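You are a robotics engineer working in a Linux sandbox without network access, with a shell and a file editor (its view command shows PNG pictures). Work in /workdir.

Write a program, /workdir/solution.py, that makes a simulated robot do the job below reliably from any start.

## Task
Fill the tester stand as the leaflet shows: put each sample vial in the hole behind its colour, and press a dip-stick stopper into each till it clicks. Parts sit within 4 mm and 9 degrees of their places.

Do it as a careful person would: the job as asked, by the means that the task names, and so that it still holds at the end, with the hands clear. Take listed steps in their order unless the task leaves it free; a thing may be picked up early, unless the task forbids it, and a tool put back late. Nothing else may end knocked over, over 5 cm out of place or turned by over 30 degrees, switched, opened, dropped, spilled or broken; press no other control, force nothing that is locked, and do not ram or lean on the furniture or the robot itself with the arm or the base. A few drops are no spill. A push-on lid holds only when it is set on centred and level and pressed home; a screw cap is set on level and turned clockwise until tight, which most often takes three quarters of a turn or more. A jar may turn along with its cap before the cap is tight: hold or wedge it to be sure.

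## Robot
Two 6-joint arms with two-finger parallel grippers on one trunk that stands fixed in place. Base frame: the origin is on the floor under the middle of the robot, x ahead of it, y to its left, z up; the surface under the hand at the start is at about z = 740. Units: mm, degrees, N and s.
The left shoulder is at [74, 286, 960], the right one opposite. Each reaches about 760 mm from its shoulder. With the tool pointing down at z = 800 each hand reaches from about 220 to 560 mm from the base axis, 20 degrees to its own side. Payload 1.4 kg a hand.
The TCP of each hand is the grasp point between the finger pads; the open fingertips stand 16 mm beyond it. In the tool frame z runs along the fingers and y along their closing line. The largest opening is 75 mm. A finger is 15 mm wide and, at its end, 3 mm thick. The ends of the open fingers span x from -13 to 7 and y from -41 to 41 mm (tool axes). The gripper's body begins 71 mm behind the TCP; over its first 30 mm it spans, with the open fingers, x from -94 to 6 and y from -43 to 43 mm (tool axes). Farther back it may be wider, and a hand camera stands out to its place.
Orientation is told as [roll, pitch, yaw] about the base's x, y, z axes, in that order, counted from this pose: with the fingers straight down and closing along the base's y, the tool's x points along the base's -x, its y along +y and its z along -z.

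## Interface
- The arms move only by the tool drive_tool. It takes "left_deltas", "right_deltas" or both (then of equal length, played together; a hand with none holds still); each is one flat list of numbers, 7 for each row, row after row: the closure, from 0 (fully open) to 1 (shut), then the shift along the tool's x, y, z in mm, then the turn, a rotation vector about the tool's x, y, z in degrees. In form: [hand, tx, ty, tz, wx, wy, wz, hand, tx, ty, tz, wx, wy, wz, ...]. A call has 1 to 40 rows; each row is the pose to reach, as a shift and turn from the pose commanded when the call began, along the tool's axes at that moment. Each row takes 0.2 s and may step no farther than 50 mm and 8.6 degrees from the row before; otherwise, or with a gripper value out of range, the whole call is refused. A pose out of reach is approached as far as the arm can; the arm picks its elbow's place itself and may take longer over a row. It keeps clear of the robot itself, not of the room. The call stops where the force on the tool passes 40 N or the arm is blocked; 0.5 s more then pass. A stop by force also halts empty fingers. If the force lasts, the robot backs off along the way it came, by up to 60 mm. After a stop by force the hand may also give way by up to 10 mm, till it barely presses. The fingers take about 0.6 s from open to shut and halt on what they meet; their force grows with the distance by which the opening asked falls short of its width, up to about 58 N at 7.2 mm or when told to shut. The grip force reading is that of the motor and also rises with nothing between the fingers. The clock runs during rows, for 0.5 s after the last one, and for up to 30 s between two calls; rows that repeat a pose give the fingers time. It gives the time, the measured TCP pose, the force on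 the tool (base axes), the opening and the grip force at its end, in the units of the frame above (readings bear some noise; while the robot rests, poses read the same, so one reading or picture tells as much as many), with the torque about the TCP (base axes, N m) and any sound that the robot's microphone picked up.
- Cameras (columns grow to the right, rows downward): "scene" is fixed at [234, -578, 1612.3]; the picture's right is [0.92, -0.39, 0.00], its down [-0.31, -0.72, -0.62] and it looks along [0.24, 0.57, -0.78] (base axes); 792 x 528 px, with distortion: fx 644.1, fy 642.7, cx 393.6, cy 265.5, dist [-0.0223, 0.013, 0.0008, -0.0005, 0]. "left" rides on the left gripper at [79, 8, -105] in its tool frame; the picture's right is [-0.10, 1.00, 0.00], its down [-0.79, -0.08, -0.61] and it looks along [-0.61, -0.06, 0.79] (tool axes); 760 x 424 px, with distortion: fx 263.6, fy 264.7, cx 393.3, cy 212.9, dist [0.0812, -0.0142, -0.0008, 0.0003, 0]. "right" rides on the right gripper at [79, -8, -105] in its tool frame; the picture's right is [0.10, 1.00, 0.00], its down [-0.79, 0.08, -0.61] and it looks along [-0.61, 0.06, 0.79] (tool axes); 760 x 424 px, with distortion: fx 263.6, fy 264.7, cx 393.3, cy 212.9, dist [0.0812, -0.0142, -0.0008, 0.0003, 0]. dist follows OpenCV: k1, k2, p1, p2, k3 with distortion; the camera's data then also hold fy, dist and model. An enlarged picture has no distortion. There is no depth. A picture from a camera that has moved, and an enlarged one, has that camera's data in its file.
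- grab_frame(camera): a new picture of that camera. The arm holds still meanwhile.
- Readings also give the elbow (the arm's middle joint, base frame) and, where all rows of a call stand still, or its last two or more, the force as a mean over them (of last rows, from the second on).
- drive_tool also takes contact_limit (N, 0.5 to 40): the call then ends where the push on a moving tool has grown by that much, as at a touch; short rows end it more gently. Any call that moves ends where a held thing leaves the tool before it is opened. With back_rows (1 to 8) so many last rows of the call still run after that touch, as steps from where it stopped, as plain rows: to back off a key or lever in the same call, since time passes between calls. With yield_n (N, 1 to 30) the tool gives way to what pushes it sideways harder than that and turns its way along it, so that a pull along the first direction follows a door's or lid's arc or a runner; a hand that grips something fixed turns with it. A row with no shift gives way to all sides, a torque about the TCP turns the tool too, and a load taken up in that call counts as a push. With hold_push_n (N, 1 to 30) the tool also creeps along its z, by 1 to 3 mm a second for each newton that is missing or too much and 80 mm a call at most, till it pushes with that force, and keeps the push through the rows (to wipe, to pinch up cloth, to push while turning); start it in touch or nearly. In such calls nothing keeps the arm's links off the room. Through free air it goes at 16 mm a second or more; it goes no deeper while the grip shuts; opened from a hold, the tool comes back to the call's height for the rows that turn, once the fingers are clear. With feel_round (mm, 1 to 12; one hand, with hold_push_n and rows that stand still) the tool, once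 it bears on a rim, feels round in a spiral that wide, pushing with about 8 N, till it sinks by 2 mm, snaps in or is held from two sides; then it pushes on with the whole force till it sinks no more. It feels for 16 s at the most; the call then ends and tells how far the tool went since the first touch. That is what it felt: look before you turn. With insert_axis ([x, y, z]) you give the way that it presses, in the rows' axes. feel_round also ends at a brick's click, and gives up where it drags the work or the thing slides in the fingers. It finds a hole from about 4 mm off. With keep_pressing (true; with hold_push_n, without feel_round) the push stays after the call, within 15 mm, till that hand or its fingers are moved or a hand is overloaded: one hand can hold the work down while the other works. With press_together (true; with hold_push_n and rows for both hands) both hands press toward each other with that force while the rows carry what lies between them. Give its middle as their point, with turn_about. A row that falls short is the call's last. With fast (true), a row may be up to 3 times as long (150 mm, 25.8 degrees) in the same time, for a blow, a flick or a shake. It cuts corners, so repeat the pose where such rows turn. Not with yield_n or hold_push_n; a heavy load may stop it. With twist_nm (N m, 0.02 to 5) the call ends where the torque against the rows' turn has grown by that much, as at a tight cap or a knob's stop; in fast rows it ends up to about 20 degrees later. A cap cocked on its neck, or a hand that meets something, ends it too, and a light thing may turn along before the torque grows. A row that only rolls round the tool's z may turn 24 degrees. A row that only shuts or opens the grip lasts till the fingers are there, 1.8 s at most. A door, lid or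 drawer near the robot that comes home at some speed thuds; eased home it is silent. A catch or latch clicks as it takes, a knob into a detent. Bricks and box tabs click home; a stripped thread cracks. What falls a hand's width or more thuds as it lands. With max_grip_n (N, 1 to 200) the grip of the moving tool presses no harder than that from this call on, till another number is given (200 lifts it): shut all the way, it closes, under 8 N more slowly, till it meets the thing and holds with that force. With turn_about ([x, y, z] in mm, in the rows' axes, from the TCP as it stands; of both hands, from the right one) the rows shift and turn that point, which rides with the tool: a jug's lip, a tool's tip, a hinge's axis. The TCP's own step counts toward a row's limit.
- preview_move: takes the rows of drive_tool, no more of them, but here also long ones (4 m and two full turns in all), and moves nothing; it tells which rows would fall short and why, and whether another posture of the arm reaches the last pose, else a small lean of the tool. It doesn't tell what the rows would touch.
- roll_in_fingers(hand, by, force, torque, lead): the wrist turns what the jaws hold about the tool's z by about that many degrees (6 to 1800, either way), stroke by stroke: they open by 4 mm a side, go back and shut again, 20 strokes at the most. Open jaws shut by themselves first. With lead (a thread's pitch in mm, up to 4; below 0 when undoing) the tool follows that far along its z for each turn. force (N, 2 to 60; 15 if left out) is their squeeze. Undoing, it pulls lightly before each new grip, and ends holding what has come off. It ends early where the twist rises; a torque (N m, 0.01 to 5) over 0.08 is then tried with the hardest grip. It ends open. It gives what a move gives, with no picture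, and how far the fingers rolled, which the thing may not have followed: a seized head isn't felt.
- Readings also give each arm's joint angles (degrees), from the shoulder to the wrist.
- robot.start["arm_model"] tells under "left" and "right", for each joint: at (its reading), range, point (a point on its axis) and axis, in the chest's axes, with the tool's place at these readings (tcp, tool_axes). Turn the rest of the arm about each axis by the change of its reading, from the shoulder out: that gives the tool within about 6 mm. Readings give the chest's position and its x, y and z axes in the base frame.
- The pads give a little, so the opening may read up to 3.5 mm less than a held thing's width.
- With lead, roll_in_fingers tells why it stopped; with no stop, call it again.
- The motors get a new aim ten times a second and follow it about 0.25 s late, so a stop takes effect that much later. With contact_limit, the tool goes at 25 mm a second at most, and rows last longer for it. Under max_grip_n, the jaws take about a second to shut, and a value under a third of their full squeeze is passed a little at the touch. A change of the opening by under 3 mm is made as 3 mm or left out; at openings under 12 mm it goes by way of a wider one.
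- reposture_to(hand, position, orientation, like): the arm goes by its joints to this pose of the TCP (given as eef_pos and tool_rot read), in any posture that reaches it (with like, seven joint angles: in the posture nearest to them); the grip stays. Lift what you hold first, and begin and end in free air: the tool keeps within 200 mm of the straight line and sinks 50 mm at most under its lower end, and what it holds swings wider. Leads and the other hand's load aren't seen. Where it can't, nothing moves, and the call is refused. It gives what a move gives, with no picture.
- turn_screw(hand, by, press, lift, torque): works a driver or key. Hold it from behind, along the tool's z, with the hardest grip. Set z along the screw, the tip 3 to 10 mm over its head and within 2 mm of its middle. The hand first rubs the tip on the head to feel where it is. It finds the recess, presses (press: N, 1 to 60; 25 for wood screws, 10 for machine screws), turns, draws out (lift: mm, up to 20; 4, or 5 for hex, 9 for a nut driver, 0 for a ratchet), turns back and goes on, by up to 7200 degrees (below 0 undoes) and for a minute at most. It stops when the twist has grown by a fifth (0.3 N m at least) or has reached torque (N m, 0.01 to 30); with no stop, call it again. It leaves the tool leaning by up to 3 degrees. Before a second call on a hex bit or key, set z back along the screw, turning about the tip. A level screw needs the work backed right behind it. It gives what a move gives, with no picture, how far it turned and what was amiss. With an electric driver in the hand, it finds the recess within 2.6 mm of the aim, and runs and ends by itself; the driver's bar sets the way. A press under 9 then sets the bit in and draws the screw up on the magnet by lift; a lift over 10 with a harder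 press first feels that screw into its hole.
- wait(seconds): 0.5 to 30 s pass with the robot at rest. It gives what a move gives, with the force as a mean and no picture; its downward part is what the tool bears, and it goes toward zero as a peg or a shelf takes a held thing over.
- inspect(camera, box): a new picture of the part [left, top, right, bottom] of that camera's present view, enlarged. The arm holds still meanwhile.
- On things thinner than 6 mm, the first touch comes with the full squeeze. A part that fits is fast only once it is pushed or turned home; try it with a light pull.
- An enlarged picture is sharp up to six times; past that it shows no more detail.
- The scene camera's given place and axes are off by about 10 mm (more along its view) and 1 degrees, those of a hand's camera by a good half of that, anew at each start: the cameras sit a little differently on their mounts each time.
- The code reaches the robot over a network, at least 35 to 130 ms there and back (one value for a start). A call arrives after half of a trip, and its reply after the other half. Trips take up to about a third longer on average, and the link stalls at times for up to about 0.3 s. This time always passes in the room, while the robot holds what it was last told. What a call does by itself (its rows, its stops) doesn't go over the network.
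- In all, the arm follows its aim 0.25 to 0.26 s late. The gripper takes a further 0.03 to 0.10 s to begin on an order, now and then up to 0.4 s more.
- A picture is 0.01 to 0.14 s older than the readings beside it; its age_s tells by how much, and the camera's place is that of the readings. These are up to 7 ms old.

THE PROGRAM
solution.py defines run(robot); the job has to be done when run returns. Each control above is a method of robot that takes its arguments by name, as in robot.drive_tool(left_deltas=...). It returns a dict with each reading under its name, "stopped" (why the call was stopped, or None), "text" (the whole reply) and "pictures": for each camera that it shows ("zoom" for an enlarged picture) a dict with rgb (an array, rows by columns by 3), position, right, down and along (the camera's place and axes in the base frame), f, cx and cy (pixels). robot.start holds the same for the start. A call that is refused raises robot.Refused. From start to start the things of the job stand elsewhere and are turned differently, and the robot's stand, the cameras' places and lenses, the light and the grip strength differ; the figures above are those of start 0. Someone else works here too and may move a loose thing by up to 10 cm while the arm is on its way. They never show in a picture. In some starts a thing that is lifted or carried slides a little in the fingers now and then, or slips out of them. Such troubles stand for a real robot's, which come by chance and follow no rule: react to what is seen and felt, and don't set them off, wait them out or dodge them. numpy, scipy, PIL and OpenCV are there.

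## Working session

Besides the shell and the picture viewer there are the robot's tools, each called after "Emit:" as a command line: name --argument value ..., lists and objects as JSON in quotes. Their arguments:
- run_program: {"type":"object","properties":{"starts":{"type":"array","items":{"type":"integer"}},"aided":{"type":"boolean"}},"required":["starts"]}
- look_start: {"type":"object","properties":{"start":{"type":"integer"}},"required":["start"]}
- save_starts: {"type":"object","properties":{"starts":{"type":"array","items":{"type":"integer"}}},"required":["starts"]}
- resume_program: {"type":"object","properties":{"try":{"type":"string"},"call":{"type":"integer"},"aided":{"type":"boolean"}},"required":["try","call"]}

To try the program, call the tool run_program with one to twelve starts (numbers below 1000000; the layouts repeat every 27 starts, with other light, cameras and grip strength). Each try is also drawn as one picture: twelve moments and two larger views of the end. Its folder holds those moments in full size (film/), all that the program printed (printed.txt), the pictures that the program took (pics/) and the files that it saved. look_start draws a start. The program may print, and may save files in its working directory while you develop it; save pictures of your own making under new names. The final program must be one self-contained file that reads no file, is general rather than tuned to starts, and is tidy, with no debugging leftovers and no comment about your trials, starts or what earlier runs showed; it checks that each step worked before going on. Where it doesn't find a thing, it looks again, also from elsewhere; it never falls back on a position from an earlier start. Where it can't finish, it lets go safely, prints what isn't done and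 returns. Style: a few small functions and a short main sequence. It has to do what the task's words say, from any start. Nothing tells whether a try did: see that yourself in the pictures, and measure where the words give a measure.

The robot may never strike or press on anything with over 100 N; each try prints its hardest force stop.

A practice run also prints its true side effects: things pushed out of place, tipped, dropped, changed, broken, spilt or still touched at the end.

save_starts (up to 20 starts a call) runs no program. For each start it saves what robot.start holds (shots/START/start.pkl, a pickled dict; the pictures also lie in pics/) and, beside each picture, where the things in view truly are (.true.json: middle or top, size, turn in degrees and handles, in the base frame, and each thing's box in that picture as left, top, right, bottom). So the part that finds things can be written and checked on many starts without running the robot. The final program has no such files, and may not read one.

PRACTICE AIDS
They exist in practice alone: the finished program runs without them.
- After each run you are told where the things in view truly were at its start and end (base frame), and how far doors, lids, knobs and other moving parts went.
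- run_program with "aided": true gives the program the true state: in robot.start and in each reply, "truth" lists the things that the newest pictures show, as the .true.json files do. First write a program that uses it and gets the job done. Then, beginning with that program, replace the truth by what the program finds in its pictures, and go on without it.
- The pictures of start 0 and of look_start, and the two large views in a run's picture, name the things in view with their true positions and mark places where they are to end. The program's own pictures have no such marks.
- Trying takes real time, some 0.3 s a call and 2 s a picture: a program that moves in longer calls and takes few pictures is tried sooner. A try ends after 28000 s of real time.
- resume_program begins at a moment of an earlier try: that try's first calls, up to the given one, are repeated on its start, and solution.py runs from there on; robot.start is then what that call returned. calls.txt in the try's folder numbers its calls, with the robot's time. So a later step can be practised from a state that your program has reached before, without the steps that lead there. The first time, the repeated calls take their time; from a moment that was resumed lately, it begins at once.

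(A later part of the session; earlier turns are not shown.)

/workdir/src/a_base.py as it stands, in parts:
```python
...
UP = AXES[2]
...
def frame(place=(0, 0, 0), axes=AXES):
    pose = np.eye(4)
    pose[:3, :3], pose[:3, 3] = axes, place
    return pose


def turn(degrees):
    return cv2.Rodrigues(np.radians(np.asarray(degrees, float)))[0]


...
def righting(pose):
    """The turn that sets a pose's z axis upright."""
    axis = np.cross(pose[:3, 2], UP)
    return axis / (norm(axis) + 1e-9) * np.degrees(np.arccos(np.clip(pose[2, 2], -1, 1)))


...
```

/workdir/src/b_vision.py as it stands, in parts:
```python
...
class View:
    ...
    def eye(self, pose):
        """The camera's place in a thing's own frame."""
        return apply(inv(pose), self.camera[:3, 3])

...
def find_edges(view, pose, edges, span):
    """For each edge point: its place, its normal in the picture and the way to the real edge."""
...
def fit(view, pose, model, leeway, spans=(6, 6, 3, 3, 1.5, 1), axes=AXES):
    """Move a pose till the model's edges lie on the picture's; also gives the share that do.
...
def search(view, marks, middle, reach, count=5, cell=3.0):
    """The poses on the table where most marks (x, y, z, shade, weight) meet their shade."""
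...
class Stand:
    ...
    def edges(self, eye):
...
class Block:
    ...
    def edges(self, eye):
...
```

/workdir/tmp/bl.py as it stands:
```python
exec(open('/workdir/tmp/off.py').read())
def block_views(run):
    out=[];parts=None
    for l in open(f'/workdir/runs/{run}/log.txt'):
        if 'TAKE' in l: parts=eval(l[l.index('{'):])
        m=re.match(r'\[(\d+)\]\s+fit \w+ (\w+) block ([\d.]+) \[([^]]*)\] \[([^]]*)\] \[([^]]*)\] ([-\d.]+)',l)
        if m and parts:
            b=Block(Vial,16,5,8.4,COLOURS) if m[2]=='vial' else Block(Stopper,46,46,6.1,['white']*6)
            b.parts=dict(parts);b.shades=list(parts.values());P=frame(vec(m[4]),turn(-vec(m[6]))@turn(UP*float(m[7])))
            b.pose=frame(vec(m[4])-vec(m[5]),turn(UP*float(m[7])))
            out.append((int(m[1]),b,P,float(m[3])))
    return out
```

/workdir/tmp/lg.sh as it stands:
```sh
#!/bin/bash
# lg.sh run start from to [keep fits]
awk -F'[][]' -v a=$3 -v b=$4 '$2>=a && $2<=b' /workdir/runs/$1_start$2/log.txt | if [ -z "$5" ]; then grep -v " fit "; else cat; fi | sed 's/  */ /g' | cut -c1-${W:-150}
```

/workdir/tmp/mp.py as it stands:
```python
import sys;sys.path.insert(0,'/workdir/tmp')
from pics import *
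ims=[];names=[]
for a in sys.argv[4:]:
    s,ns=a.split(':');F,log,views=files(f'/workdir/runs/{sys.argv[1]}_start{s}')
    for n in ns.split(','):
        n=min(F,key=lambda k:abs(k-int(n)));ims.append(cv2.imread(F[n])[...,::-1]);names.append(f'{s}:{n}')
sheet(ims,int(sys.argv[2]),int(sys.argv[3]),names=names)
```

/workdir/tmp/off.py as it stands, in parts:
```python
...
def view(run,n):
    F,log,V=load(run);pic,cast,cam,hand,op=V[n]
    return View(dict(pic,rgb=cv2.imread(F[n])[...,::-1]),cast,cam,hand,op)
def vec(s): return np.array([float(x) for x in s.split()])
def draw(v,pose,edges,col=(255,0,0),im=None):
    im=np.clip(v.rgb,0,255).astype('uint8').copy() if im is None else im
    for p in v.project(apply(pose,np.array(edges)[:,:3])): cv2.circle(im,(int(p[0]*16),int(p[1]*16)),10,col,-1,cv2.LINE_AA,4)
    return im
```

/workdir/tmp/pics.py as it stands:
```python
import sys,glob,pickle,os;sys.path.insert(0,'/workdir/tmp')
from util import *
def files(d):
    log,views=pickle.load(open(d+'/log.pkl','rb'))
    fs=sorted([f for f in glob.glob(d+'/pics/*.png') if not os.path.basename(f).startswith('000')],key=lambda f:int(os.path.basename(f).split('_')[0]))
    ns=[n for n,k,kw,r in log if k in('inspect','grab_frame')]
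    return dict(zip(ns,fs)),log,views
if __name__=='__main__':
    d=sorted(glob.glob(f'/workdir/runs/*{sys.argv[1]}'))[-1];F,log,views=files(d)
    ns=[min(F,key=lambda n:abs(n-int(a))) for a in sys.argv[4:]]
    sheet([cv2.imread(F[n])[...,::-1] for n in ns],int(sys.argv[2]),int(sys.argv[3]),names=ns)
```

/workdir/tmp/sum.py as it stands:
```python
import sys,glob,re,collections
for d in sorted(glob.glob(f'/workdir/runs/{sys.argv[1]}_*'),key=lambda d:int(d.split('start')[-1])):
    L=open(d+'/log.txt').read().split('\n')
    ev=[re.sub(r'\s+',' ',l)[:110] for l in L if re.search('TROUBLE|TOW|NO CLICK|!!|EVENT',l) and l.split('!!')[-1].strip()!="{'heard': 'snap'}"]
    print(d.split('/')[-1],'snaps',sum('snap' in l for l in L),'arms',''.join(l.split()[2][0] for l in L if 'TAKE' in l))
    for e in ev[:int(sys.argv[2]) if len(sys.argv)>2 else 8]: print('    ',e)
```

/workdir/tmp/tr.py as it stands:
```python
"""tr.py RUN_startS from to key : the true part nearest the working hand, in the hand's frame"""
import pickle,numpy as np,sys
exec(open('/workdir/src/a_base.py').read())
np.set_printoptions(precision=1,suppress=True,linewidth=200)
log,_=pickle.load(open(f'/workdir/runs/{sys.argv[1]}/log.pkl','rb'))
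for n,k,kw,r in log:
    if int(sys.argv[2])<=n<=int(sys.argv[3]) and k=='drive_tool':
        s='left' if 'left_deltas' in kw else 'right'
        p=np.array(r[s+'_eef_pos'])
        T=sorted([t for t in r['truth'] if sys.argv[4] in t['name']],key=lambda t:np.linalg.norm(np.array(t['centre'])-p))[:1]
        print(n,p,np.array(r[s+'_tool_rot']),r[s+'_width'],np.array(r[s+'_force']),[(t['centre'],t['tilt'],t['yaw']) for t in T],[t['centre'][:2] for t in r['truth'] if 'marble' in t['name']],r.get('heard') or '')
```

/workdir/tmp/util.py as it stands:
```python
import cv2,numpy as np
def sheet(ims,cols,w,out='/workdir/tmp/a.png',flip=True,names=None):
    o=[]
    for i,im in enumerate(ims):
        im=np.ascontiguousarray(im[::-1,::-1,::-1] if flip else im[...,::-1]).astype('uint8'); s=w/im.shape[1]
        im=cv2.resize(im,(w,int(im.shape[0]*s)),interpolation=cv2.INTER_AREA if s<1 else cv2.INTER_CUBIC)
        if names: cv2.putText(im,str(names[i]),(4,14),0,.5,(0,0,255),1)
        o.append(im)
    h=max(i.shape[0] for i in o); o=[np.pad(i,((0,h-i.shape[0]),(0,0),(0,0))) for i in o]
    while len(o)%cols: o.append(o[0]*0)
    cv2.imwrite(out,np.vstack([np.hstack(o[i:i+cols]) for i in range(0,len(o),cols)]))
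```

Emit:
run_program --starts '[32,33,34,35,36,38,39,40]' --aided true

```text
start 32: the program ran to its end; ended at 483 s after 412 calls; force stops 0; side effects: none; picture: runs/030_start32/film.png
truly, at the start (base frame, mm): marble tester stand middle [530.0, 18.0, 753.0], turned 52.0 degrees; pink sample vial middle [503.0, 211.0, 768.0], turned -85.0 degrees; green sample vial middle [468.0, 170.0, 768.0], turned -85.0 degrees; yellow sample vial middle [499.0, 249.0, 768.0], turned -85.0 degrees; purple sample vial middle [462.0, 246.0, 768.0], turned -85.0 degrees; orange sample vial middle [506.0, 173.0, 768.0], turned -85.0 degrees; blue sample vial middle [465.0, 208.0, 768.0], turned -85.0 degrees; dip-stick stopper middle [485.0, -167.0, 772.0], turned -77.0 degrees; dip-stick stopper middle [494.0, -204.0, 772.0], turned -77.0 degrees; dip-stick stopper middle [502.0, -241.0, 772.0], turned -77.0 degrees; dip-stick stopper middle [522.0, -159.0, 772.0], turned -77.0 degrees; dip-stick stopper middle [531.0, -196.0, 772.0], turned -77.0 degrees; dip-stick stopper middle [539.0, -233.0, 772.0], turned -77.0 degrees; yellow roll-on bottle middle [445.0, -460.0, 773.0], turned -90.0 degrees; purple roll-on bottle middle [445.0, -404.0, 773.0], turned -90.0 degrees; blue roll-on bottle middle [445.0, -348.0, 773.0], turned -90.0 degrees
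truly, at the end (base frame, mm): marble tester stand middle [530.0, 18.0, 753.0], turned 52.0 degrees; pink sample vial middle [470.0, -43.0, 771.0], turned -114.0 degrees; green sample vial middle [491.0, -16.0, 771.0], turned -101.0 degrees; yellow sample vial middle [511.0, 11.0, 771.0], turned -111.0 degrees; purple sample vial middle [532.0, 37.0, 771.0], turned -108.0 degrees; orange sample vial middle [553.0, 64.0, 771.0], turned -95.0 degrees; blue sample vial middle [574.0, 91.0, 771.0], turned -94.0 degrees; dip-stick stopper middle [532.0, 37.0, 781.0], turned -60.0 degrees; dip-stick stopper middle [574.0, 91.0, 781.0], turned -52.0 degrees; dip-stick stopper middle [553.0, 64.0, 781.0], turned -47.0 degrees; dip-stick stopper middle [470.0, -43.0, 781.0], turned -62.0 degrees; dip-stick stopper middle [511.0, 11.0, 781.0], turned -55.0 degrees; dip-stick stopper middle [491.0, -16.0, 781.0], turned -50.0 degrees; blue roll-on bottle middle [445.0, -348.0, 773.0], turned -90.0 degrees; purple roll-on bottle middle [445.0, -404.0, 773.0], turned -90.0 degrees; yellow roll-on bottle middle [445.0, -460.0, 773.0], turned -90.0 degrees

start 33: the program ran to its end; ended at 597 s after 487 calls; force stops 0; side effects: none; picture: runs/030_start33/film.png
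truly, at the start (base frame, mm): marble tester stand middle [678.0, 77.0, 753.0], turned -22.0 degrees; pink sample vial middle [579.0, 272.0, 768.0], turned -96.0 degrees; green sample vial middle [537.0, 239.0, 768.0], turned -96.0 degrees; yellow sample vial middle [583.0, 310.0, 768.0], turned -96.0 degrees; purple sample vial middle [545.0, 314.0, 768.0], turned -96.0 degrees; orange sample vial middle [575.0, 235.0, 768.0], turned -96.0 degrees; blue sample vial middle [541.0, 276.0, 768.0], turned -96.0 degrees; dip-stick stopper middle [519.0, -71.0, 772.0], turned -110.0 degrees; dip-stick stopper middle [506.0, -107.0, 772.0], turned -110.0 degrees; dip-stick stopper middle [493.0, -143.0, 772.0], turned -110.0 degrees; dip-stick stopper middle [554.0, -84.0, 772.0], turned -110.0 degrees; dip-stick stopper middle [542.0, -120.0, 772.0], turned -110.0 degrees; dip-stick stopper middle [529.0, -156.0, 772.0], turned -110.0 degrees; yellow roll-on bottle middle [595.0, -410.0, 773.0], turned -90.0 degrees; purple roll-on bottle middle [595.0, -354.0, 773.0], turned -90.0 degrees; blue roll-on bottle middle [595.0, -298.0, 773.0], turned -90.0 degrees
truly, at the end (base frame, mm): marble tester stand middle [580.0, 121.0, 753.0], turned -20.0 degrees; pink sample vial middle [504.0, 159.0, 771.0], turned -132.0 degrees; green sample vial middle [535.0, 148.0, 771.0], turned -103.0 degrees; yellow sample vial middle [567.0, 137.0, 771.0], turned -116.0 degrees; purple sample vial middle [599.0, 125.0, 771.0], turned -117.0 degrees; orange sample vial middle [631.0, 113.0, 771.0], turned -109.0 degrees; blue sample vial middle [663.0, 102.0, 771.0], turned -112.0 degrees; dip-stick stopper middle [663.0, 102.0, 781.0], turned -89.0 degrees; dip-stick stopper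 middle [631.0, 113.0, 781.0], turned -83.0 degrees; dip-stick stopper middle [599.0, 125.0, 781.0], turned -79.0 degrees; dip-stick stopper middle [567.0, 137.0, 781.0], turned -90.0 degrees; dip-stick stopper middle [535.0, 148.0, 781.0], turned -85.0 degrees; dip-stick stopper middle [504.0, 159.0, 781.0], turned -80.0 degrees; vial block middle [546.0, 277.0, 748.0], turned -95.0 degrees; purple roll-on bottle middle [595.0, -354.0, 773.0], turned -90.0 degrees; yellow roll-on bottle middle [595.0, -410.0, 773.0], turned -90.0 degrees

start 34: the program ran to its end; ended at 525 s after 463 calls; force stops 0; side effects: none; picture: runs/030_start34/film.png
truly, at the start (base frame, mm): marble tester stand middle [472.0, -40.0, 753.0], turned -60.0 degrees; pink sample vial middle [515.0, 172.0, 768.0], turned -119.0 degrees; green sample vial middle [464.0, 157.0, 768.0], turned -119.0 degrees; yellow sample vial middle [534.0, 205.0, 768.0], turned -119.0 degrees; purple sample vial middle [500.0, 223.0, 768.0], turned -119.0 degrees; orange sample vial middle [497.0, 139.0, 768.0], turned -119.0 degrees; blue sample vial middle [482.0, 190.0, 768.0], turned -119.0 degrees; dip-stick stopper middle [500.0, -216.0, 772.0], turned -84.0 degrees; dip-stick stopper middle [504.0, -254.0, 772.0], turned -84.0 degrees; dip-stick stopper middle [508.0, -292.0, 772.0], turned -84.0 degrees; dip-stick stopper middle [538.0, -212.0, 772.0], turned -84.0 degrees; dip-stick stopper middle [542.0, -250.0, 772.0], turned -84.0 degrees; dip-stick stopper middle [546.0, -288.0, 772.0], turned -84.0 degrees; purple roll-on bottle middle [445.0, -454.0, 773.0], turned -90.0 degrees; yellow roll-on bottle middle [445.0, -510.0, 773.0], turned -90.0 degrees; blue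 roll-on bottle middle [445.0, -398.0, 773.0], turned -90.0 degrees
truly, at the end (base frame, mm): marble tester stand middle [472.0, -40.0, 753.0], turned -60.0 degrees; pink sample vial middle [438.0, 38.0, 771.0], turned -143.0 degrees; green sample vial middle [454.0, 9.0, 771.0], turned -134.0 degrees; yellow sample vial middle [472.0, -20.0, 771.0], turned -147.0 degrees; purple sample vial middle [488.0, -50.0, 771.0], turned -149.0 degrees; orange sample vial middle [506.0, -80.0, 771.0], turned -155.0 degrees; blue sample vial middle [522.0, -109.0, 771.0], turned -146.0 degrees; dip-stick stopper middle [506.0, -80.0, 781.0], turned -69.0 degrees; dip-stick stopper middle [438.0, 38.0, 781.0], turned -48.0 degrees; dip-stick stopper middle [522.0, -109.0, 781.0], turned -62.0 degrees; dip-stick stopper middle [472.0, -20.0, 781.0], turned -61.0 degrees; dip-stick stopper middle [488.0, -50.0, 781.0], turned -59.0 degrees; dip-stick stopper middle [454.0, 9.0, 781.0], turned -46.0 degrees; blue roll-on bottle middle [445.0, -398.0, 773.0], turned -90.0 degrees; purple roll-on bottle middle [445.0, -454.0, 773.0], turned -90.0 degrees; yellow roll-on bottle middle [445.0, -510.0, 773.0], turned -90.0 degrees

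start 35: the program ran to its end; ended at 472 s after 417 calls; force stops 0; side effects: none; picture: runs/030_start35/film.png
truly, at the start (base frame, mm): marble tester stand middle [497.0, -20.0, 753.0], turned 136.0 degrees; pink sample vial middle [503.0, 173.0, 768.0], turned -111.0 degrees; green sample vial middle [454.0, 151.0, 768.0], turned -111.0 degrees; yellow sample vial middle [517.0, 208.0, 768.0], turned -111.0 degrees; purple sample vial middle [481.0, 222.0, 768.0], turned -111.0 degrees; orange sample vial middle [490.0, 137.0, 768.0], turned -111.0 degrees; blue sample vial middle [468.0, 186.0, 768.0], turned -111.0 degrees; dip-stick stopper middle [475.0, -203.0, 772.0], turned -114.0 degrees; dip-stick stopper middle [460.0, -238.0, 772.0], turned -114.0 degrees; dip-stick stopper middle [445.0, -273.0, 772.0], turned -114.0 degrees; dip-stick stopper middle [510.0, -219.0, 772.0], turned -114.0 degrees; dip-stick stopper middle [495.0, -254.0, 772.0], turned -114.0 degrees; dip-stick stopper middle [479.0, -288.0, 772.0], turned -114.0 degrees; yellow roll-on bottle middle [445.0, -460.0, 773.0], turned -90.0 degrees; purple roll-on bottle middle [445.0, -404.0, 773.0], turned -90.0 degrees; green roll-on bottle middle [505.0, -460.0, 773.0], turned -90.0 degrees
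truly, at the end (base frame, mm): marble tester stand middle [497.0, -20.0, 753.0], turned 136.0 degrees; pink sample vial middle [551.0, -86.0, 771.0], turned -131.0 degrees; green sample vial middle [526.0, -63.0, 771.0], turned -128.0 degrees; yellow sample vial middle [502.0, -39.0, 771.0], turned -138.0 degrees; purple sample vial middle [477.0, -16.0, 771.0], turned -137.0 degrees; orange sample vial middle [453.0, 8.0, 771.0], turned -123.0 degrees; blue sample vial middle [429.0, 32.0, 771.0], turned -131.0 degrees; dip-stick stopper middle [477.0, -16.0, 781.0], turned -93.0 degrees; dip-stick stopper middle [526.0, -63.0, 781.0], turned -98.0 degrees; dip-stick stopper middle [551.0, -86.0, 781.0], turned -95.0 degrees; dip-stick stopper middle [429.0, 32.0, 781.0], turned -84.0 degrees; dip-stick stopper middle [453.0, 8.0, 781.0], turned -82.0 degrees; dip-stick stopper middle [502.0, -39.0, 781.0], turned -84.0 degrees; blue roll-on bottle middle [445.0, -348.0, 773.0], turned -90.0 degrees; purple roll-on bottle middle [445.0, -404.0, 773.0], turned -90.0 degrees; yellow roll-on bottle middle [445.0, -460.0, 773.0], turned -90.0 degrees

start 36: the program ran to its end; ended at 626 s after 553 calls; force stops 0; side effects: none; picture: runs/030_start36/film.png
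truly, at the start (base frame, mm): marble tester stand middle [575.0, 102.0, 753.0], turned -6.0 degrees; pink sample vial middle [586.0, 251.0, 768.0], turned -66.0 degrees; green sample vial middle [567.0, 200.0, 768.0], turned -66.0 degrees; yellow sample vial middle [571.0, 285.0, 768.0], turned -66.0 degrees; purple sample vial middle [536.0, 270.0, 768.0], turned -66.0 degrees; orange sample vial middle [602.0, 216.0, 768.0], turned -66.0 degrees; blue sample vial middle [552.0, 235.0, 768.0], turned -66.0 degrees; dip-stick stopper middle [483.0, -68.0, 772.0], turned -80.0 degrees; dip-stick stopper middle [489.0, -105.0, 772.0], turned -80.0 degrees; dip-stick stopper middle [496.0, -143.0, 772.0], turned -80.0 degrees; dip-stick stopper middle [520.0, -61.0, 772.0], turned -80.0 degrees; dip-stick stopper middle [527.0, -98.0, 772.0], turned -80.0 degrees; dip-stick stopper middle [534.0, -136.0, 772.0], turned -80.0 degrees; stopper block middle [508.0, -102.0, 763.0], turned -80.0 degrees; blue roll-on bottle middle [495.0, -298.0, 773.0], turned -90.0 degrees; vial block middle [569.0, 243.0, 748.0], turned -66.0 degrees
truly, at the end (base frame, mm): marble tester stand middle [575.0, 102.0, 753.0], turned -6.0 degrees; pink sample vial middle [492.0, 121.0, 771.0], turned -83.0 degrees; green sample vial middle [526.0, 118.0, 771.0], turned -75.0 degrees; yellow sample vial middle [560.0, 113.0, 771.0], turned -86.0 degrees; purple sample vial middle [594.0, 110.0, 771.0], turned -83.0 degrees; orange sample vial middle [626.0, 106.0, 771.0], turned -76.0 degrees; blue sample vial middle [542.0, 236.0, 768.0], turned -65.0 degrees; dip-stick stopper middle [626.0, 106.0, 781.0], turned -58.0 degrees; dip-stick stopper middle [560.0, 113.0, 781.0],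 turned -56.0 degrees; dip-stick stopper middle [492.0, 121.0, 781.0], turned -58.0 degrees; dip-stick stopper middle [594.0, 110.0, 781.0], turned -62.0 degrees; dip-stick stopper middle [526.0, 118.0, 781.0], turned -61.0 degrees; dip-stick stopper middle [531.0, -133.0, 772.0], turned -79.0 degrees; purple roll-on bottle middle [495.0, -354.0, 773.0], turned -90.0 degrees; yellow roll-on bottle middle [495.0, -410.0, 773.0], turned -90.0 degrees; blue roll-on bottle middle [495.0, -298.0, 773.0], turned -90.0 degrees
Not done: the vial for blue, as the hand did not get to its place over the tester stand.

start 38: the program ran to its end; ended at 502 s after 443 calls; force stops 0; side effects: none; picture: runs/030_start38/film.png
truly, at the start (base frame, mm): marble tester stand middle [500.0, 22.0, 753.0], turned 53.0 degrees; pink sample vial middle [563.0, 233.0, 768.0], turned -72.0 degrees; green sample vial middle [539.0, 185.0, 768.0], turned -72.0 degrees; yellow sample vial middle [552.0, 269.0, 768.0], turned -72.0 degrees; purple sample vial middle [515.0, 257.0, 768.0], turned -72.0 degrees; orange sample vial middle [575.0, 197.0, 768.0], turned -72.0 degrees; blue sample vial middle [527.0, 221.0, 768.0], turned -72.0 degrees; dip-stick stopper middle [469.0, -171.0, 772.0], turned -110.0 degrees; dip-stick stopper middle [456.0, -207.0, 772.0], turned -110.0 degrees; dip-stick stopper middle [443.0, -243.0, 772.0], turned -110.0 degrees; dip-stick stopper middle [505.0, -184.0, 772.0], turned -110.0 degrees; dip-stick stopper middle [492.0, -220.0, 772.0], turned -110.0 degrees; dip-stick stopper middle [479.0, -256.0, 772.0], turned -110.0 degrees; stopper block middle [474.0, -213.0, 763.0], turned -110.0 degrees; blue roll-on bottle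 middle [445.0, -348.0, 773.0], turned -90.0 degrees; red roll-on bottle middle [505.0, -348.0, 773.0], turned -90.0 degrees
truly, at the end (base frame, mm): marble tester stand middle [500.0, 22.0, 753.0], turned 53.0 degrees; pink sample vial middle [441.0, -39.0, 771.0], turned -111.0 degrees; green sample vial middle [462.0, -12.0, 771.0], turned -93.0 degrees; yellow sample vial middle [482.0, 15.0, 771.0], turned -105.0 degrees; purple sample vial middle [503.0, 43.0, 771.0], turned -100.0 degrees; orange sample vial middle [522.0, 69.0, 771.0], turned -88.0 degrees; blue sample vial middle [543.0, 97.0, 771.0], turned -85.0 degrees; dip-stick stopper middle [482.0, 15.0, 781.0], turned -92.0 degrees; dip-stick stopper middle [522.0, 69.0, 781.0], turned -86.0 degrees; dip-stick stopper middle [543.0, 97.0, 781.0], turned -80.0 degrees; dip-stick stopper middle [441.0, -39.0, 781.0], turned -92.0 degrees; dip-stick stopper middle [462.0, -12.0, 781.0], turned -89.0 degrees; dip-stick stopper middle [503.0, 43.0, 781.0], turned -80.0 degrees; purple roll-on bottle middle [445.0, -404.0, 773.0], turned -90.0 degrees; blue roll-on bottle middle [445.0, -348.0, 773.0], turned -90.0 degrees; yellow roll-on bottle middle [445.0, -460.0, 773.0], turned -90.0 degrees

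start 39: the program ran to its end; ended at 533 s after 465 calls; force stops 0; side effects: none; picture: runs/030_start39/film.png
truly, at the start (base frame, mm): marble tester stand middle [571.0, 41.0, 753.0], turned 26.0 degrees; pink sample vial middle [482.0, 190.0, 768.0], turned -91.0 degrees; green sample vial middle [443.0, 153.0, 768.0], turned -91.0 degrees; yellow sample vial middle [483.0, 228.0, 768.0], turned -91.0 degrees; purple sample vial middle [445.0, 229.0, 768.0], turned -91.0 degrees; orange sample vial middle [481.0, 152.0, 768.0], turned -91.0 degrees; blue sample vial middle [444.0, 191.0, 768.0], turned -91.0 degrees; dip-stick stopper middle [496.0, -188.0, 772.0], turned -66.0 degrees; dip-stick stopper middle [511.0, -222.0, 772.0], turned -66.0 degrees; dip-stick stopper middle [526.0, -257.0, 772.0], turned -66.0 degrees; dip-stick stopper middle [530.0, -172.0, 772.0], turned -66.0 degrees; dip-stick stopper middle [546.0, -207.0, 772.0], turned -66.0 degrees; dip-stick stopper middle [561.0, -242.0, 772.0], turned -66.0 degrees; yellow roll-on bottle middle [445.0, -460.0, 773.0], turned -90.0 degrees; purple roll-on bottle middle [445.0, -404.0, 773.0], turned -90.0 degrees; blue roll-on bottle middle [445.0, -348.0, 773.0], turned -90.0 degrees
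truly, at the end (base frame, mm): marble tester stand middle [552.0, 42.0, 753.0], turned 26.0 degrees; pink sample vial middle [471.0, 13.0, 771.0], turned -110.0 degrees; green sample vial middle [501.0, 28.0, 771.0], turned -100.0 degrees; yellow sample vial middle [532.0, 43.0, 771.0], turned -107.0 degrees; purple sample vial middle [563.0, 58.0, 771.0], turned -106.0 degrees; orange sample vial middle [593.0, 74.0, 771.0], turned -94.0 degrees; blue sample vial middle [624.0, 89.0, 771.0], turned -95.0 degrees; dip-stick stopper middle [624.0, 89.0, 781.0], turned -38.0 degrees; dip-stick stopper middle [593.0, 74.0, 781.0], turned -41.0 degrees; dip-stick stopper middle [563.0, 58.0, 781.0], turned -33.0 degrees; dip-stick stopper middle [532.0, 43.0, 781.0], turned -45.0 degrees; dip-stick stopper middle [501.0, 28.0, 781.0], turned -40.0 degrees; dip-stick stopper middle [471.0, 13.0, 781.0], turned -34.0 degrees; blue roll-on bottle middle [445.0, -348.0, 773.0], turned -90.0 degrees; purple roll-on bottle middle [445.0, -404.0, 773.0], turned -90.0 degrees; yellow roll-on bottle middle [445.0, -460.0, 773.0], turned -90.0 degrees

start 40: the program ran to its end; ended at 496 s after 409 calls; force stops 0; side effects: none; picture: runs/030_start40/film.png
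truly, at the start (base frame, mm): marble tester stand middle [530.0, -57.0, 753.0], turned -12.0 degrees; pink sample vial middle [590.0, 117.0, 768.0], turned -70.0 degrees; green sample vial middle [567.0, 68.0, 768.0], turned -70.0 degrees; yellow sample vial middle [576.0, 152.0, 768.0], turned -70.0 degrees; purple sample vial middle [541.0, 139.0, 768.0], turned -70.0 degrees; orange sample vial middle [603.0, 81.0, 768.0], turned -70.0 degrees; blue sample vial middle [554.0, 104.0, 768.0], turned -70.0 degrees; dip-stick stopper middle [461.0, -207.0, 772.0], turned -85.0 degrees; dip-stick stopper middle [465.0, -245.0, 772.0], turned -85.0 degrees; dip-stick stopper middle [468.0, -283.0, 772.0], turned -85.0 degrees; dip-stick stopper middle [499.0, -204.0, 772.0], turned -85.0 degrees; dip-stick stopper middle [503.0, -242.0, 772.0], turned -85.0 degrees; dip-stick stopper middle [506.0, -280.0, 772.0], turned -85.0 degrees; stopper block middle [484.0, -244.0, 763.0], turned -85.0 degrees; blue roll-on bottle middle [545.0, -398.0, 773.0], turned -90.0 degrees; red roll-on bottle middle [605.0, -398.0, 773.0], turned -90.0 degrees
truly, at the end (base frame, mm): marble tester stand middle [530.0, -57.0, 753.0], turned -12.0 degrees; pink sample vial middle [449.0, -31.0, 771.0], turned -90.0 degrees; green sample vial middle [482.0, -37.0, 771.0], turned -79.0 degrees; yellow sample vial middle [515.0, -44.0, 771.0], turned -91.0 degrees; purple sample vial middle [548.0, -51.0, 771.0], turned -88.0 degrees; orange sample vial middle [581.0, -58.0, 771.0], turned -81.0 degrees; blue sample vial middle [615.0, -65.0, 771.0], turned -86.0 degrees; dip-stick stopper middle [548.0, -51.0, 781.0], turned -72.0 degrees; dip-stick stopper middle [581.0, -58.0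, 781.0], turned -69.0 degrees; dip-stick stopper middle [615.0, -65.0, 781.0], turned -64.0 degrees; dip-stick stopper middle [449.0, -31.0, 781.0], turned -64.0 degrees; dip-stick stopper middle [482.0, -37.0, 781.0], turned -62.0 degrees; dip-stick stopper middle [515.0, -44.0, 781.0], turned -58.0 degrees; stopper block middle [478.0, -245.0, 763.0], turned -85.0 degrees; blue roll-on bottle middle [545.0, -398.0, 773.0], turned -90.0 degrees; purple roll-on bottle middle [545.0, -454.0, 773.0], turned -90.0 degrees
```

```bash
cd /workdir; python3 tmp/sum.py 030 12; grep -h "opened" runs/030_*/log.txt | cut -d[ -f3 | tr -d ']' | python3 -c "
import sys,numpy as np
a=np.loadtxt(sys.stdin);print(a.min(0),a.max(0))"; python3 tmp/err.py 030 | tail -2
```

```text
030_start32 snaps 6 arms llllllrrrrrr
030_start33 snaps 6 arms lllllllllllr
     [26] TOW left 1 [-0.9 0.3 0. ] 110
     [100] EVENT slip [array([ 2.2, -0.3]), array([ 2.1, -0.1]), array([ 2.1, -0.1]), array([2.1, 0.1]), array([ 2.
     [222] EVENT slip [array([ 0.4, -0.3]), array([ 0.5, -0.4]), array([ 0.2, -0.2]), array([-0.2, 0.2]), array([ 0
     [238] TOW left 2 [-0.6 0.8 0. ] 20
     [392] TROUBLE the stopper did not go in
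030_start34 snaps 6 arms llllllrrrrrr
     [78] EVENT slip [array([-0.8, 3.9]), array([-0.5, 3.5]), array([-0.6, 3.7]), array([-0.5, 3.5]), array([-0.8, 
     [400] TROUBLE the stopper did not go in
030_start35 snaps 6 arms llllllrrrrrr
     [50] EVENT slip [array([ 1.3, -0.3]), array([ 1.3, -0.2]), array([1.2, 0. ]), array([1.2, 0. ]), array([ 1.2, 
030_start36 snaps 5 arms lllllllllr
     [31] TOW left 2 [-0.9 0.5 0. ] 35
     [51] TROUBLE fill the hand did not get to its place over the tester stand
     [56] EVENT vial 5 0.0 [0. 0. 0.]
     [58] EVENT vial 5 0.0 [0. 0. 0.]
     [61] TOW left 2 [-0.8 0.6 0. ] 25
     [79] TROUBLE fill the hand did not get to its place over the tester stand
     [84] EVENT vial 5 0.0 [0. 0. 0.]
     [86] EVENT vial 5 0.0 [0. 0. 0.]
     [89] TOW left 2 [-0.8 0.6 0. ] 25
     [107] TROUBLE fill the hand did not get to its place over the tester stand
     [112] EVENT vial 5 0.0 [0. 0. 0.]
     [114] EVENT vial 5 0.0 [0. 0. 0.]
030_start38 snaps 6 arms llllllrrrrrr
     [106] EVENT slip [array([-0.3, -1.4]), array([-0.7, -1.1]), array([ 0.6, -2.1]), array([-0.4, -1.4]), array([-
     [170] EVENT slip [array([-0.7, -3. ]), array([ 0.3, -3.7]), array([ 0.9, -4.2]), array([ 0.2, -3.6]), array([-
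     [380] EVENT slip [array([ 2.4, -2.4]), array([ 2.3, -2.5]), array([ 2.3, -2.5]), array([ 2.3, -2.1]), array([ 
     [425] EVENT slip [array([2.4, 0.5]), array([2.4, 0.8]), array([2.4, 0.8]), array([2.4, 0.8]), array([2.4, 0.8]
030_start39 snaps 6 arms lllllllrrrrr
     [254] TOW left 2 [-1. 0. 0.] 20
     [410] TROUBLE the stopper did not go in
030_start40 snaps 6 arms rlllllrrrrrr
[-4.3 -3.  -7.3] [2.3 2.5 0.8]
v [ 0.5 -0.1  1.8] [1.2 0.5 1.1]
s [-0.3  0.1  0.3] [1.  0.4 0.7]
```

```bash
cd /workdir && tmp/lg.sh 030 36 0 52 1; grep "miss 0\|TOW" runs/030_start36/log.txt | head -32 | awk 'NR%6==0' ; python3 tmp/tr.py 030_start36 36 50 marble; python3 tmp/mp.py 030 3 560 36:39,41,51; grep -A12 "TOW" runs/030_start33/log.txt runs/030_start39/log.txt runs/029_start2[47]/log.txt | grep "miss [08] " | cut -c1-90
```

```text
[7] lens [ 87.6 -12.7 -102.8]
[10] find right tester stand 0.96 [566.4 100.9 722.9] [-0.7 0.1 0.7] [ 1.4 -1.7 0. ] -5.0
[13] find right stopper block 0.97 [511.5 -99.2 734.5] [-0.1 0.3 0.7] [-0.5 -0. 0. ] 101.3
[20] lens [ 82.5 5.6 -106.1]
[23] find left tester stand 0.78 [581.2 105.4 704.9] [ 4. -1.2 -3.4] [-0.1 -1. 0. ] -9.3
[24] find left tester stand 0.68 [864.4 122.9 701.3] [ 87.1 -3.4 -36.5] [-3. 11.1 0. ] -112.4
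[25] find left tester stand 0.19 [ 471.9 -364. 736. ] [ 0.5 -6.2 -2. ] [-2.4 -0.4 0. ] -95.4
[28] find left tester stand 0.97 [588.3 111.2 734.2] [ 1.4 1.2 -0.7] [-4.3 -0.6 0. ] -9.6
[31] find left vial block 0.94 [581.6 238.2 730.9] [-0.2 0.1 0.6] [-0.4 -0.3 0. ] 110.6
[31] TOW left 2 [-0.9 0.5 0. ] 35
[33] fit left tester stand 0.88 [578.7 104.3 733.8] [-12.2 11.2 0.3] [ 0.3 -0.2 0. ] -9.6 tip [506.5 130.4 878.2]
[35] fit left tester stand 0.88 [579.9 107.1 734.8] [0.7 2. 0.9] [ 0.3 -0.1 0. ] -9.6 tip [560. 119.2 792.7]
[35] miss 36 [-2.3 -2.5 1.9] [ 0.5 -0.2 -0.8]
[37] fit left tester stand 0.72 [584. 104.2 730.8] [ 4. -3.2 -3.9] [ 0.8 0.2 -0. ] -9.6 tip [563.4 120.9 777. ]
[37] miss 20 [-4.1 1.3 6.5] [ 0.2 -0.2 -1.3]
[39] fit left tester stand 0.74 [583.8 104.6 730.4] [ 0.1 -0.5 -0.1] [ 0.3 0.1 -0. ] -9.6 tip [565.7 119.7 772.1]
[39] miss 20 [-1.6 1.1 1.8] [ 0.5 -0.5 -1.6]
[41] fit left tester stand 0.81 [582.8 105.5 731.3] [-1. 0.6 1. ] [ 0.3 0.7 -0. ] -9.2 tip [568.1 117.7 760.2]
[41] miss 8 [ 3. -0.2 1.1] [-0.1 -0.3 -1.9]
[43] fit left tester stand 0.81 [583. 105.3 730.3] [ 0.8 -0.5 -0.7] [ 0.2 0. -0. ] -9.2 tip [567.6 118.1 757.5]
[43] miss 0 [1.7 0.1 7.2] [-0.9 0. -2.9]
[45] fit left tester stand 0.79 [582.7 105.4 730.3] [-0.3 -0. 0. ] [ 0.1 0. -0. ] -9.2 tip [567.4 118.1 757.5]
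[45] miss 0 [1.8 0.1 7.2] [-1.3 0.2 -3.9]
[47] fit left tester stand 0.79 [582.7 105.3 730.4] [-0. -0.1 0.1] [ 0.1 -0. 0. ] -9.2 tip [567.3 118.1 757.6]
[47] miss 0 [1.8 0.1 7.2] [-1.8 0.4 -4.7]
[49] fit left tester stand 0.78 [582.7 105.4 730.4] [-0. -0. 0.] [ 0. -0. 0.] -9.2 tip [567.3 118.1 757.6]
[49] miss 0 [1.8 0.1 7.2] [-2.2 0.5 -5.4]
[51] fit left tester stand 0.77 [583. 105.1 730. ] [ 0.3 -0.3 -0.4] [ 0. -0. 0.] -9.2 tip [567.4 118. 757.3]
[51] miss 0 [1.5 0.1 7.3] [-2.6 0.7 -6.1]
[51] TROUBLE fill the hand did not get to its place over the tester stand
[51]     miss 0 [1.5 0.1 7.3] [-2.6  0.7 -6.1]
[79]     miss 0 [-2.2  0.2  6.2] [ 1.3 -0.2 -7.1]
[107]     miss 0 [1.1 0.5 7.2] [-2.  -0.5 -7.2]
[139]     miss 0 [-1.2 -0.   6.3] [ 1.1 -0.3 -5.9]
[167]     miss 0 [-1.   0.6  7.3] [ 0.4 -0.5 -6.9]
36 [562.2 121.3 793.8] [  2.  -23.  -20.5] 0.0 [ 5.2 -2.6  0. ] [([575.0, 102.0, 753.0], 0, -6.0)] [[575.0, 102.0]] 
38 [564.3 120.1 788.8] [  1.6 -23.2 -20.4] 0.0 [-1.4 -0.5  1.3] [([575.0, 102.0, 753.0], 0, -6.0)] [[575.0, 102.0]] 
40 [567.  118.1 776.7] [  1.1 -23.5 -20.4] 0.0 [-0.7 -0.1  1.5] [([575.0, 102.0, 753.0], 0, -6.0)] [[575.0, 102.0]] 
42 [566.3 118.6 774.5] [  1.  -24.6 -20.3] 0.0 [-2.7  0.5  3.6] [([575.0, 102.0, 753.0], 0, -6.0)] [[575.0, 102.0]] 
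44 [566.1 118.5 774.4] [  1.  -24.5 -20.3] 0.0 [ 1.3 -0.8  2.8] [([575.0, 102.0, 753.0], 0, -6.0)] [[575.0, 102.0]] 
46 [566.  118.5 774.3] [  1.  -24.8 -20.3] 0.0 [ 0.8 -0.4  4.7] [([575.0, 102.0, 753.0], 0, -6.0)] [[575.0, 102.0]] 
48 [566.  118.5 774.3] [  1.  -24.8 -20.3] 0.0 [ 0.1 -1.   3.9] [([575.0, 102.0, 753.0], 0, -6.0)] [[575.0, 102.0]] 
50 [565.9 118.6 774. ] [  0.9 -25.3 -20.3] 0.0 [-0.9 -0.5  5. ] [([575.0, 102.0, 753.0], 0, -6.0)] [[575.0, 102.0]] 
runs/030_start33/log.txt-[34]     miss 8 [0.3 1.1 3.8] [-0.5  0.5 -2.8]
runs/030_start33/log.txt-[36]     miss 0 [-0.9  1.2  1.8] [-0.5  0.4 -3. ]
runs/030_start33/log.txt-[38]     miss 0 [0.3 1.2 2.2] [-0.7  0.4 -3.5]
runs/030_start33/log.txt-[247]     miss 8 [-0.6 -0.1  1.5] [-0.6 -0.  -3.3]
runs/030_start33/log.txt-[249]     miss 0 [-0.3  0.1  1.3] [-0.6  0.  -3.3]
runs/030_start39/log.txt-[262]     miss 8 [-1.4 -0.4  2.8] [ 0.4  0.6 -2.9]
runs/030_start39/log.txt-[264]     miss 0 [-1.8 -0.3 -1.6] [ 0.5  0.5 -2.1]
runs/030_start39/log.txt-[266]     miss 0 [-1.7 -0.4 -1.6] [ 0.6  0.3 -1.4]
runs/029_start24/log.txt-[34]     miss 8 [-0.5 -0.4  3.6] [-0.2  1.1 -3. ]
runs/029_start24/log.txt-[36]     miss 0 [-0.6 -0.4  3.4] [-0.2  1.1 -3.5]
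runs/029_start24/log.txt-[38]     miss 0 [-1.4 -0.3  0.8] [ 0.1  1.  -3.4]
runs/029_start27/log.txt-[44]     miss 8 [0.8 0.2 2.7] [-1.  -0.  -3.1]
runs/029_start27/log.txt-[46]     miss 0 [-0.3 -0.5  1.2] [-1.   0.  -3.4]
```

View /workdir/tmp/a.png

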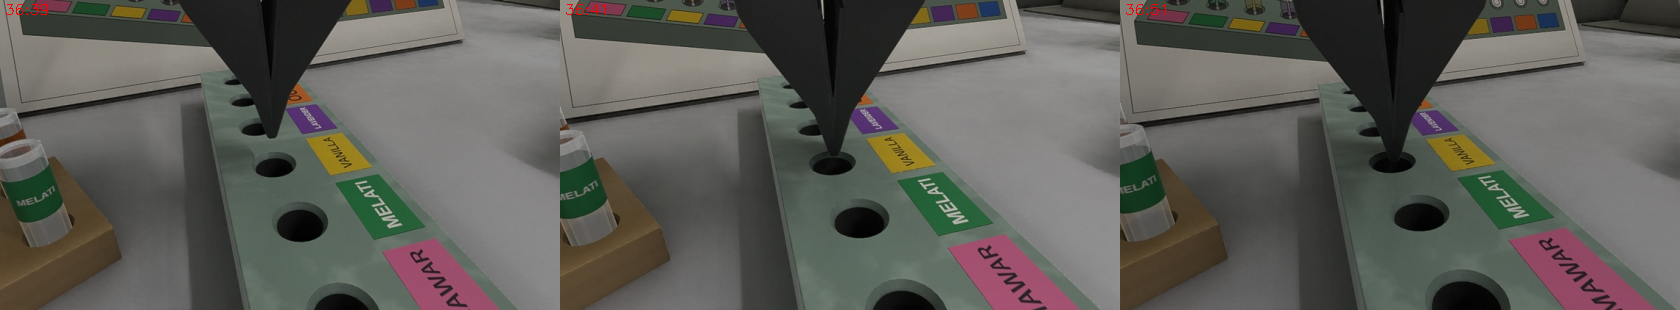

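```bash
cd /workdir && cat tmp/off.py; cat tmp/pics.py
```

```text
import sys,glob,pickle,re;sys.path.insert(0,'/workdir/tmp')
from pics import files
from util import sheet
exec(''.join(open(f'/workdir/src/{n}.py').read() for n in ('a_base','b_vision','c_arm','d_main')))
np.set_printoptions(precision=1, suppress=True, linewidth=200)
def note(*a): print(*a)
_c={}
def load(run):
    if run not in _c: _c[run]=files(f'/workdir/runs/{run}')
    return _c[run]
def view(run,n):
    F,log,V=load(run);pic,cast,cam,hand,op=V[n]
    return View(dict(pic,rgb=cv2.imread(F[n])[...,::-1]),cast,cam,hand,op)
def vec(s): return np.array([float(x) for x in s.split()])
def draw(v,pose,edges,col=(255,0,0),im=None):
    im=np.clip(v.rgb,0,255).astype('uint8').copy() if im is None else im
    for p in v.project(apply(pose,np.array(edges)[:,:3])): cv2.circle(im,(int(p[0]*16),int(p[1]*16)),10,col,-1,cv2.LINE_AA,4)
    return im
import sys,glob,pickle,os;sys.path.insert(0,'/workdir/tmp')
from util import *
def files(d):
    log,views=pickle.load(open(d+'/log.pkl','rb'))
    fs=sorted([f for f in glob.glob(d+'/pics/*.png') if not os.path.basename(f).startswith('000')],key=lambda f:int(os.path.basename(f).split('_')[0]))
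    ns=[n for n,k,kw,r in log if k in('inspect','grab_frame')]
    return dict(zip(ns,fs)),log,views
if __name__=='__main__':
    d=sorted(glob.glob(f'/workdir/runs/*{sys.argv[1]}'))[-1];F,log,views=files(d)
    ns=[min(F,key=lambda n:abs(n-int(a))) for a in sys.argv[4:]]
    sheet([cv2.imread(F[n])[...,::-1] for n in ns],int(sys.argv[2]),int(sys.argv[3]),names=ns)
```

```bash
cd /workdir && cat > tmp/t30.py <<'E'
exec(open('/workdir/tmp/off.py').read())
def logged(run,n):
    l=[l for l in open(f'/workdir/runs/{run}/log.txt') if l.startswith(f'[{n}]') and (' fit ' in l or ' find ' in l)][0]
    g=re.findall(r'\[([^\]]*)\]',l);yaw=float(re.search(r'\] (-?[\d.]+)( tip|$)',l.strip())[1])
    return frame(vec(g[1]),turn(-vec(g[3]))@turn(UP*yaw))
def show(v,pose,thing):
    E=np.array(thing.edges(v.eye(pose)));im=np.clip(v.rgb*1.7,0,255).astype('uint8').copy()
    sc=v.focus[0]/np.median(norm(E[:,:3]-v.eye(pose),axis=1))
    p,nm,off,found=find_edges(v,pose,E,max(sc,2.5));ok=found&(abs(off)<max(1.2,0.6*sc))
    draw(v,pose,E[ok],(0,255,0),im);draw(v,pose,E[~ok],(255,0,0),im);return im
if __name__=='__main__':
  run='030_start36';ims=[]
  for n in (35,37,41,23):
    v=view(run,n);S=Stand();pose=logged(run,n)
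    ims.append(show(v,pose,S))
    for share in (-0.06,-0.03,0,0.03,0.06):
        p,q=fit(v,frame(share*(v.camera-pose)[:3,3])@pose,S.edges,(20,20,15,0.7,0.7,3));print(n,share,round(q,2),p[:3,3],righting(p))
    p,q=fit(v,pose,S.edges,(20,20,15,4,4,3));print('free',round(q,2),p[:3,3],righting(p))
  sheet(ims,2,900)
E
python3 tmp/t30.py
```

```text
35 -0.06 0.87 [579.9 107.1 734.8] [ 0.3 -0.1  0. ]
35 -0.03 0.88 [579.9 107.1 734.8] [ 0.3 -0.1  0. ]
35 0 0.88 [579.9 107.1 734.8] [ 0.3 -0.1  0. ]
35 0.03 0.88 [579.9 107.1 734.8] [ 0.3 -0.1  0. ]
35 0.06 0.88 [579.9 107.1 734.8] [ 0.3 -0.1  0. ]
free 0.88 [579.9 107.1 734.8] [ 0.3 -0.1  0. ]
37 -0.06 0.7 [583.9 104.2 730.9] [ 0.9  0.2 -0. ]
37 -0.03 0.7 [583.9 104.2 730.9] [ 0.9  0.2 -0. ]
37 0 0.71 [583.9 104.2 730.9] [ 0.9  0.2 -0. ]
37 0.03 0.73 [583.8 104.2 730.9] [ 1.   0.2 -0. ]
37 0.06 0.72 [583.8 104.2 730.9] [ 1.   0.2 -0. ]
free 0.75 [583.6 104.6 731.7] [ 1.3  1.  -0. ]
41 -0.06 0.81 [582.8 105.5 731.3] [ 0.4  0.7 -0. ]
41 -0.03 0.82 [582.7 105.5 731.4] [ 0.4  0.7 -0. ]
41 0 0.81 [582.8 105.5 731.3] [ 0.4  0.7 -0. ]
41 0.03 0.81 [582.7 105.5 731.3] [ 0.4  0.7 -0. ]
41 0.06 0.81 [582.7 105.5 731.4] [ 0.4  0.7 -0. ]
free 0.81 [582.8 105.5 731.3] [ 0.4  0.7 -0. ]
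23 -0.06 0.77 [581.8 105.2 704.4] [-0.1 -0.9  0. ]
23 -0.03 0.77 [581.5 105.3 704.6] [-0.1 -1.   0. ]
23 0 0.78 [581.1 105.4 704.9] [-0.1 -1.   0. ]
23 0.03 0.77 [580.7 105.6 705.3] [-0. -1.  0.]
23 0.06 0.77 [580.2 105.7 705.7] [ 0.  -1.1  0. ]
free 0.78 [581.2 105.4 704.9] [-0.1 -1.   0. ]
```

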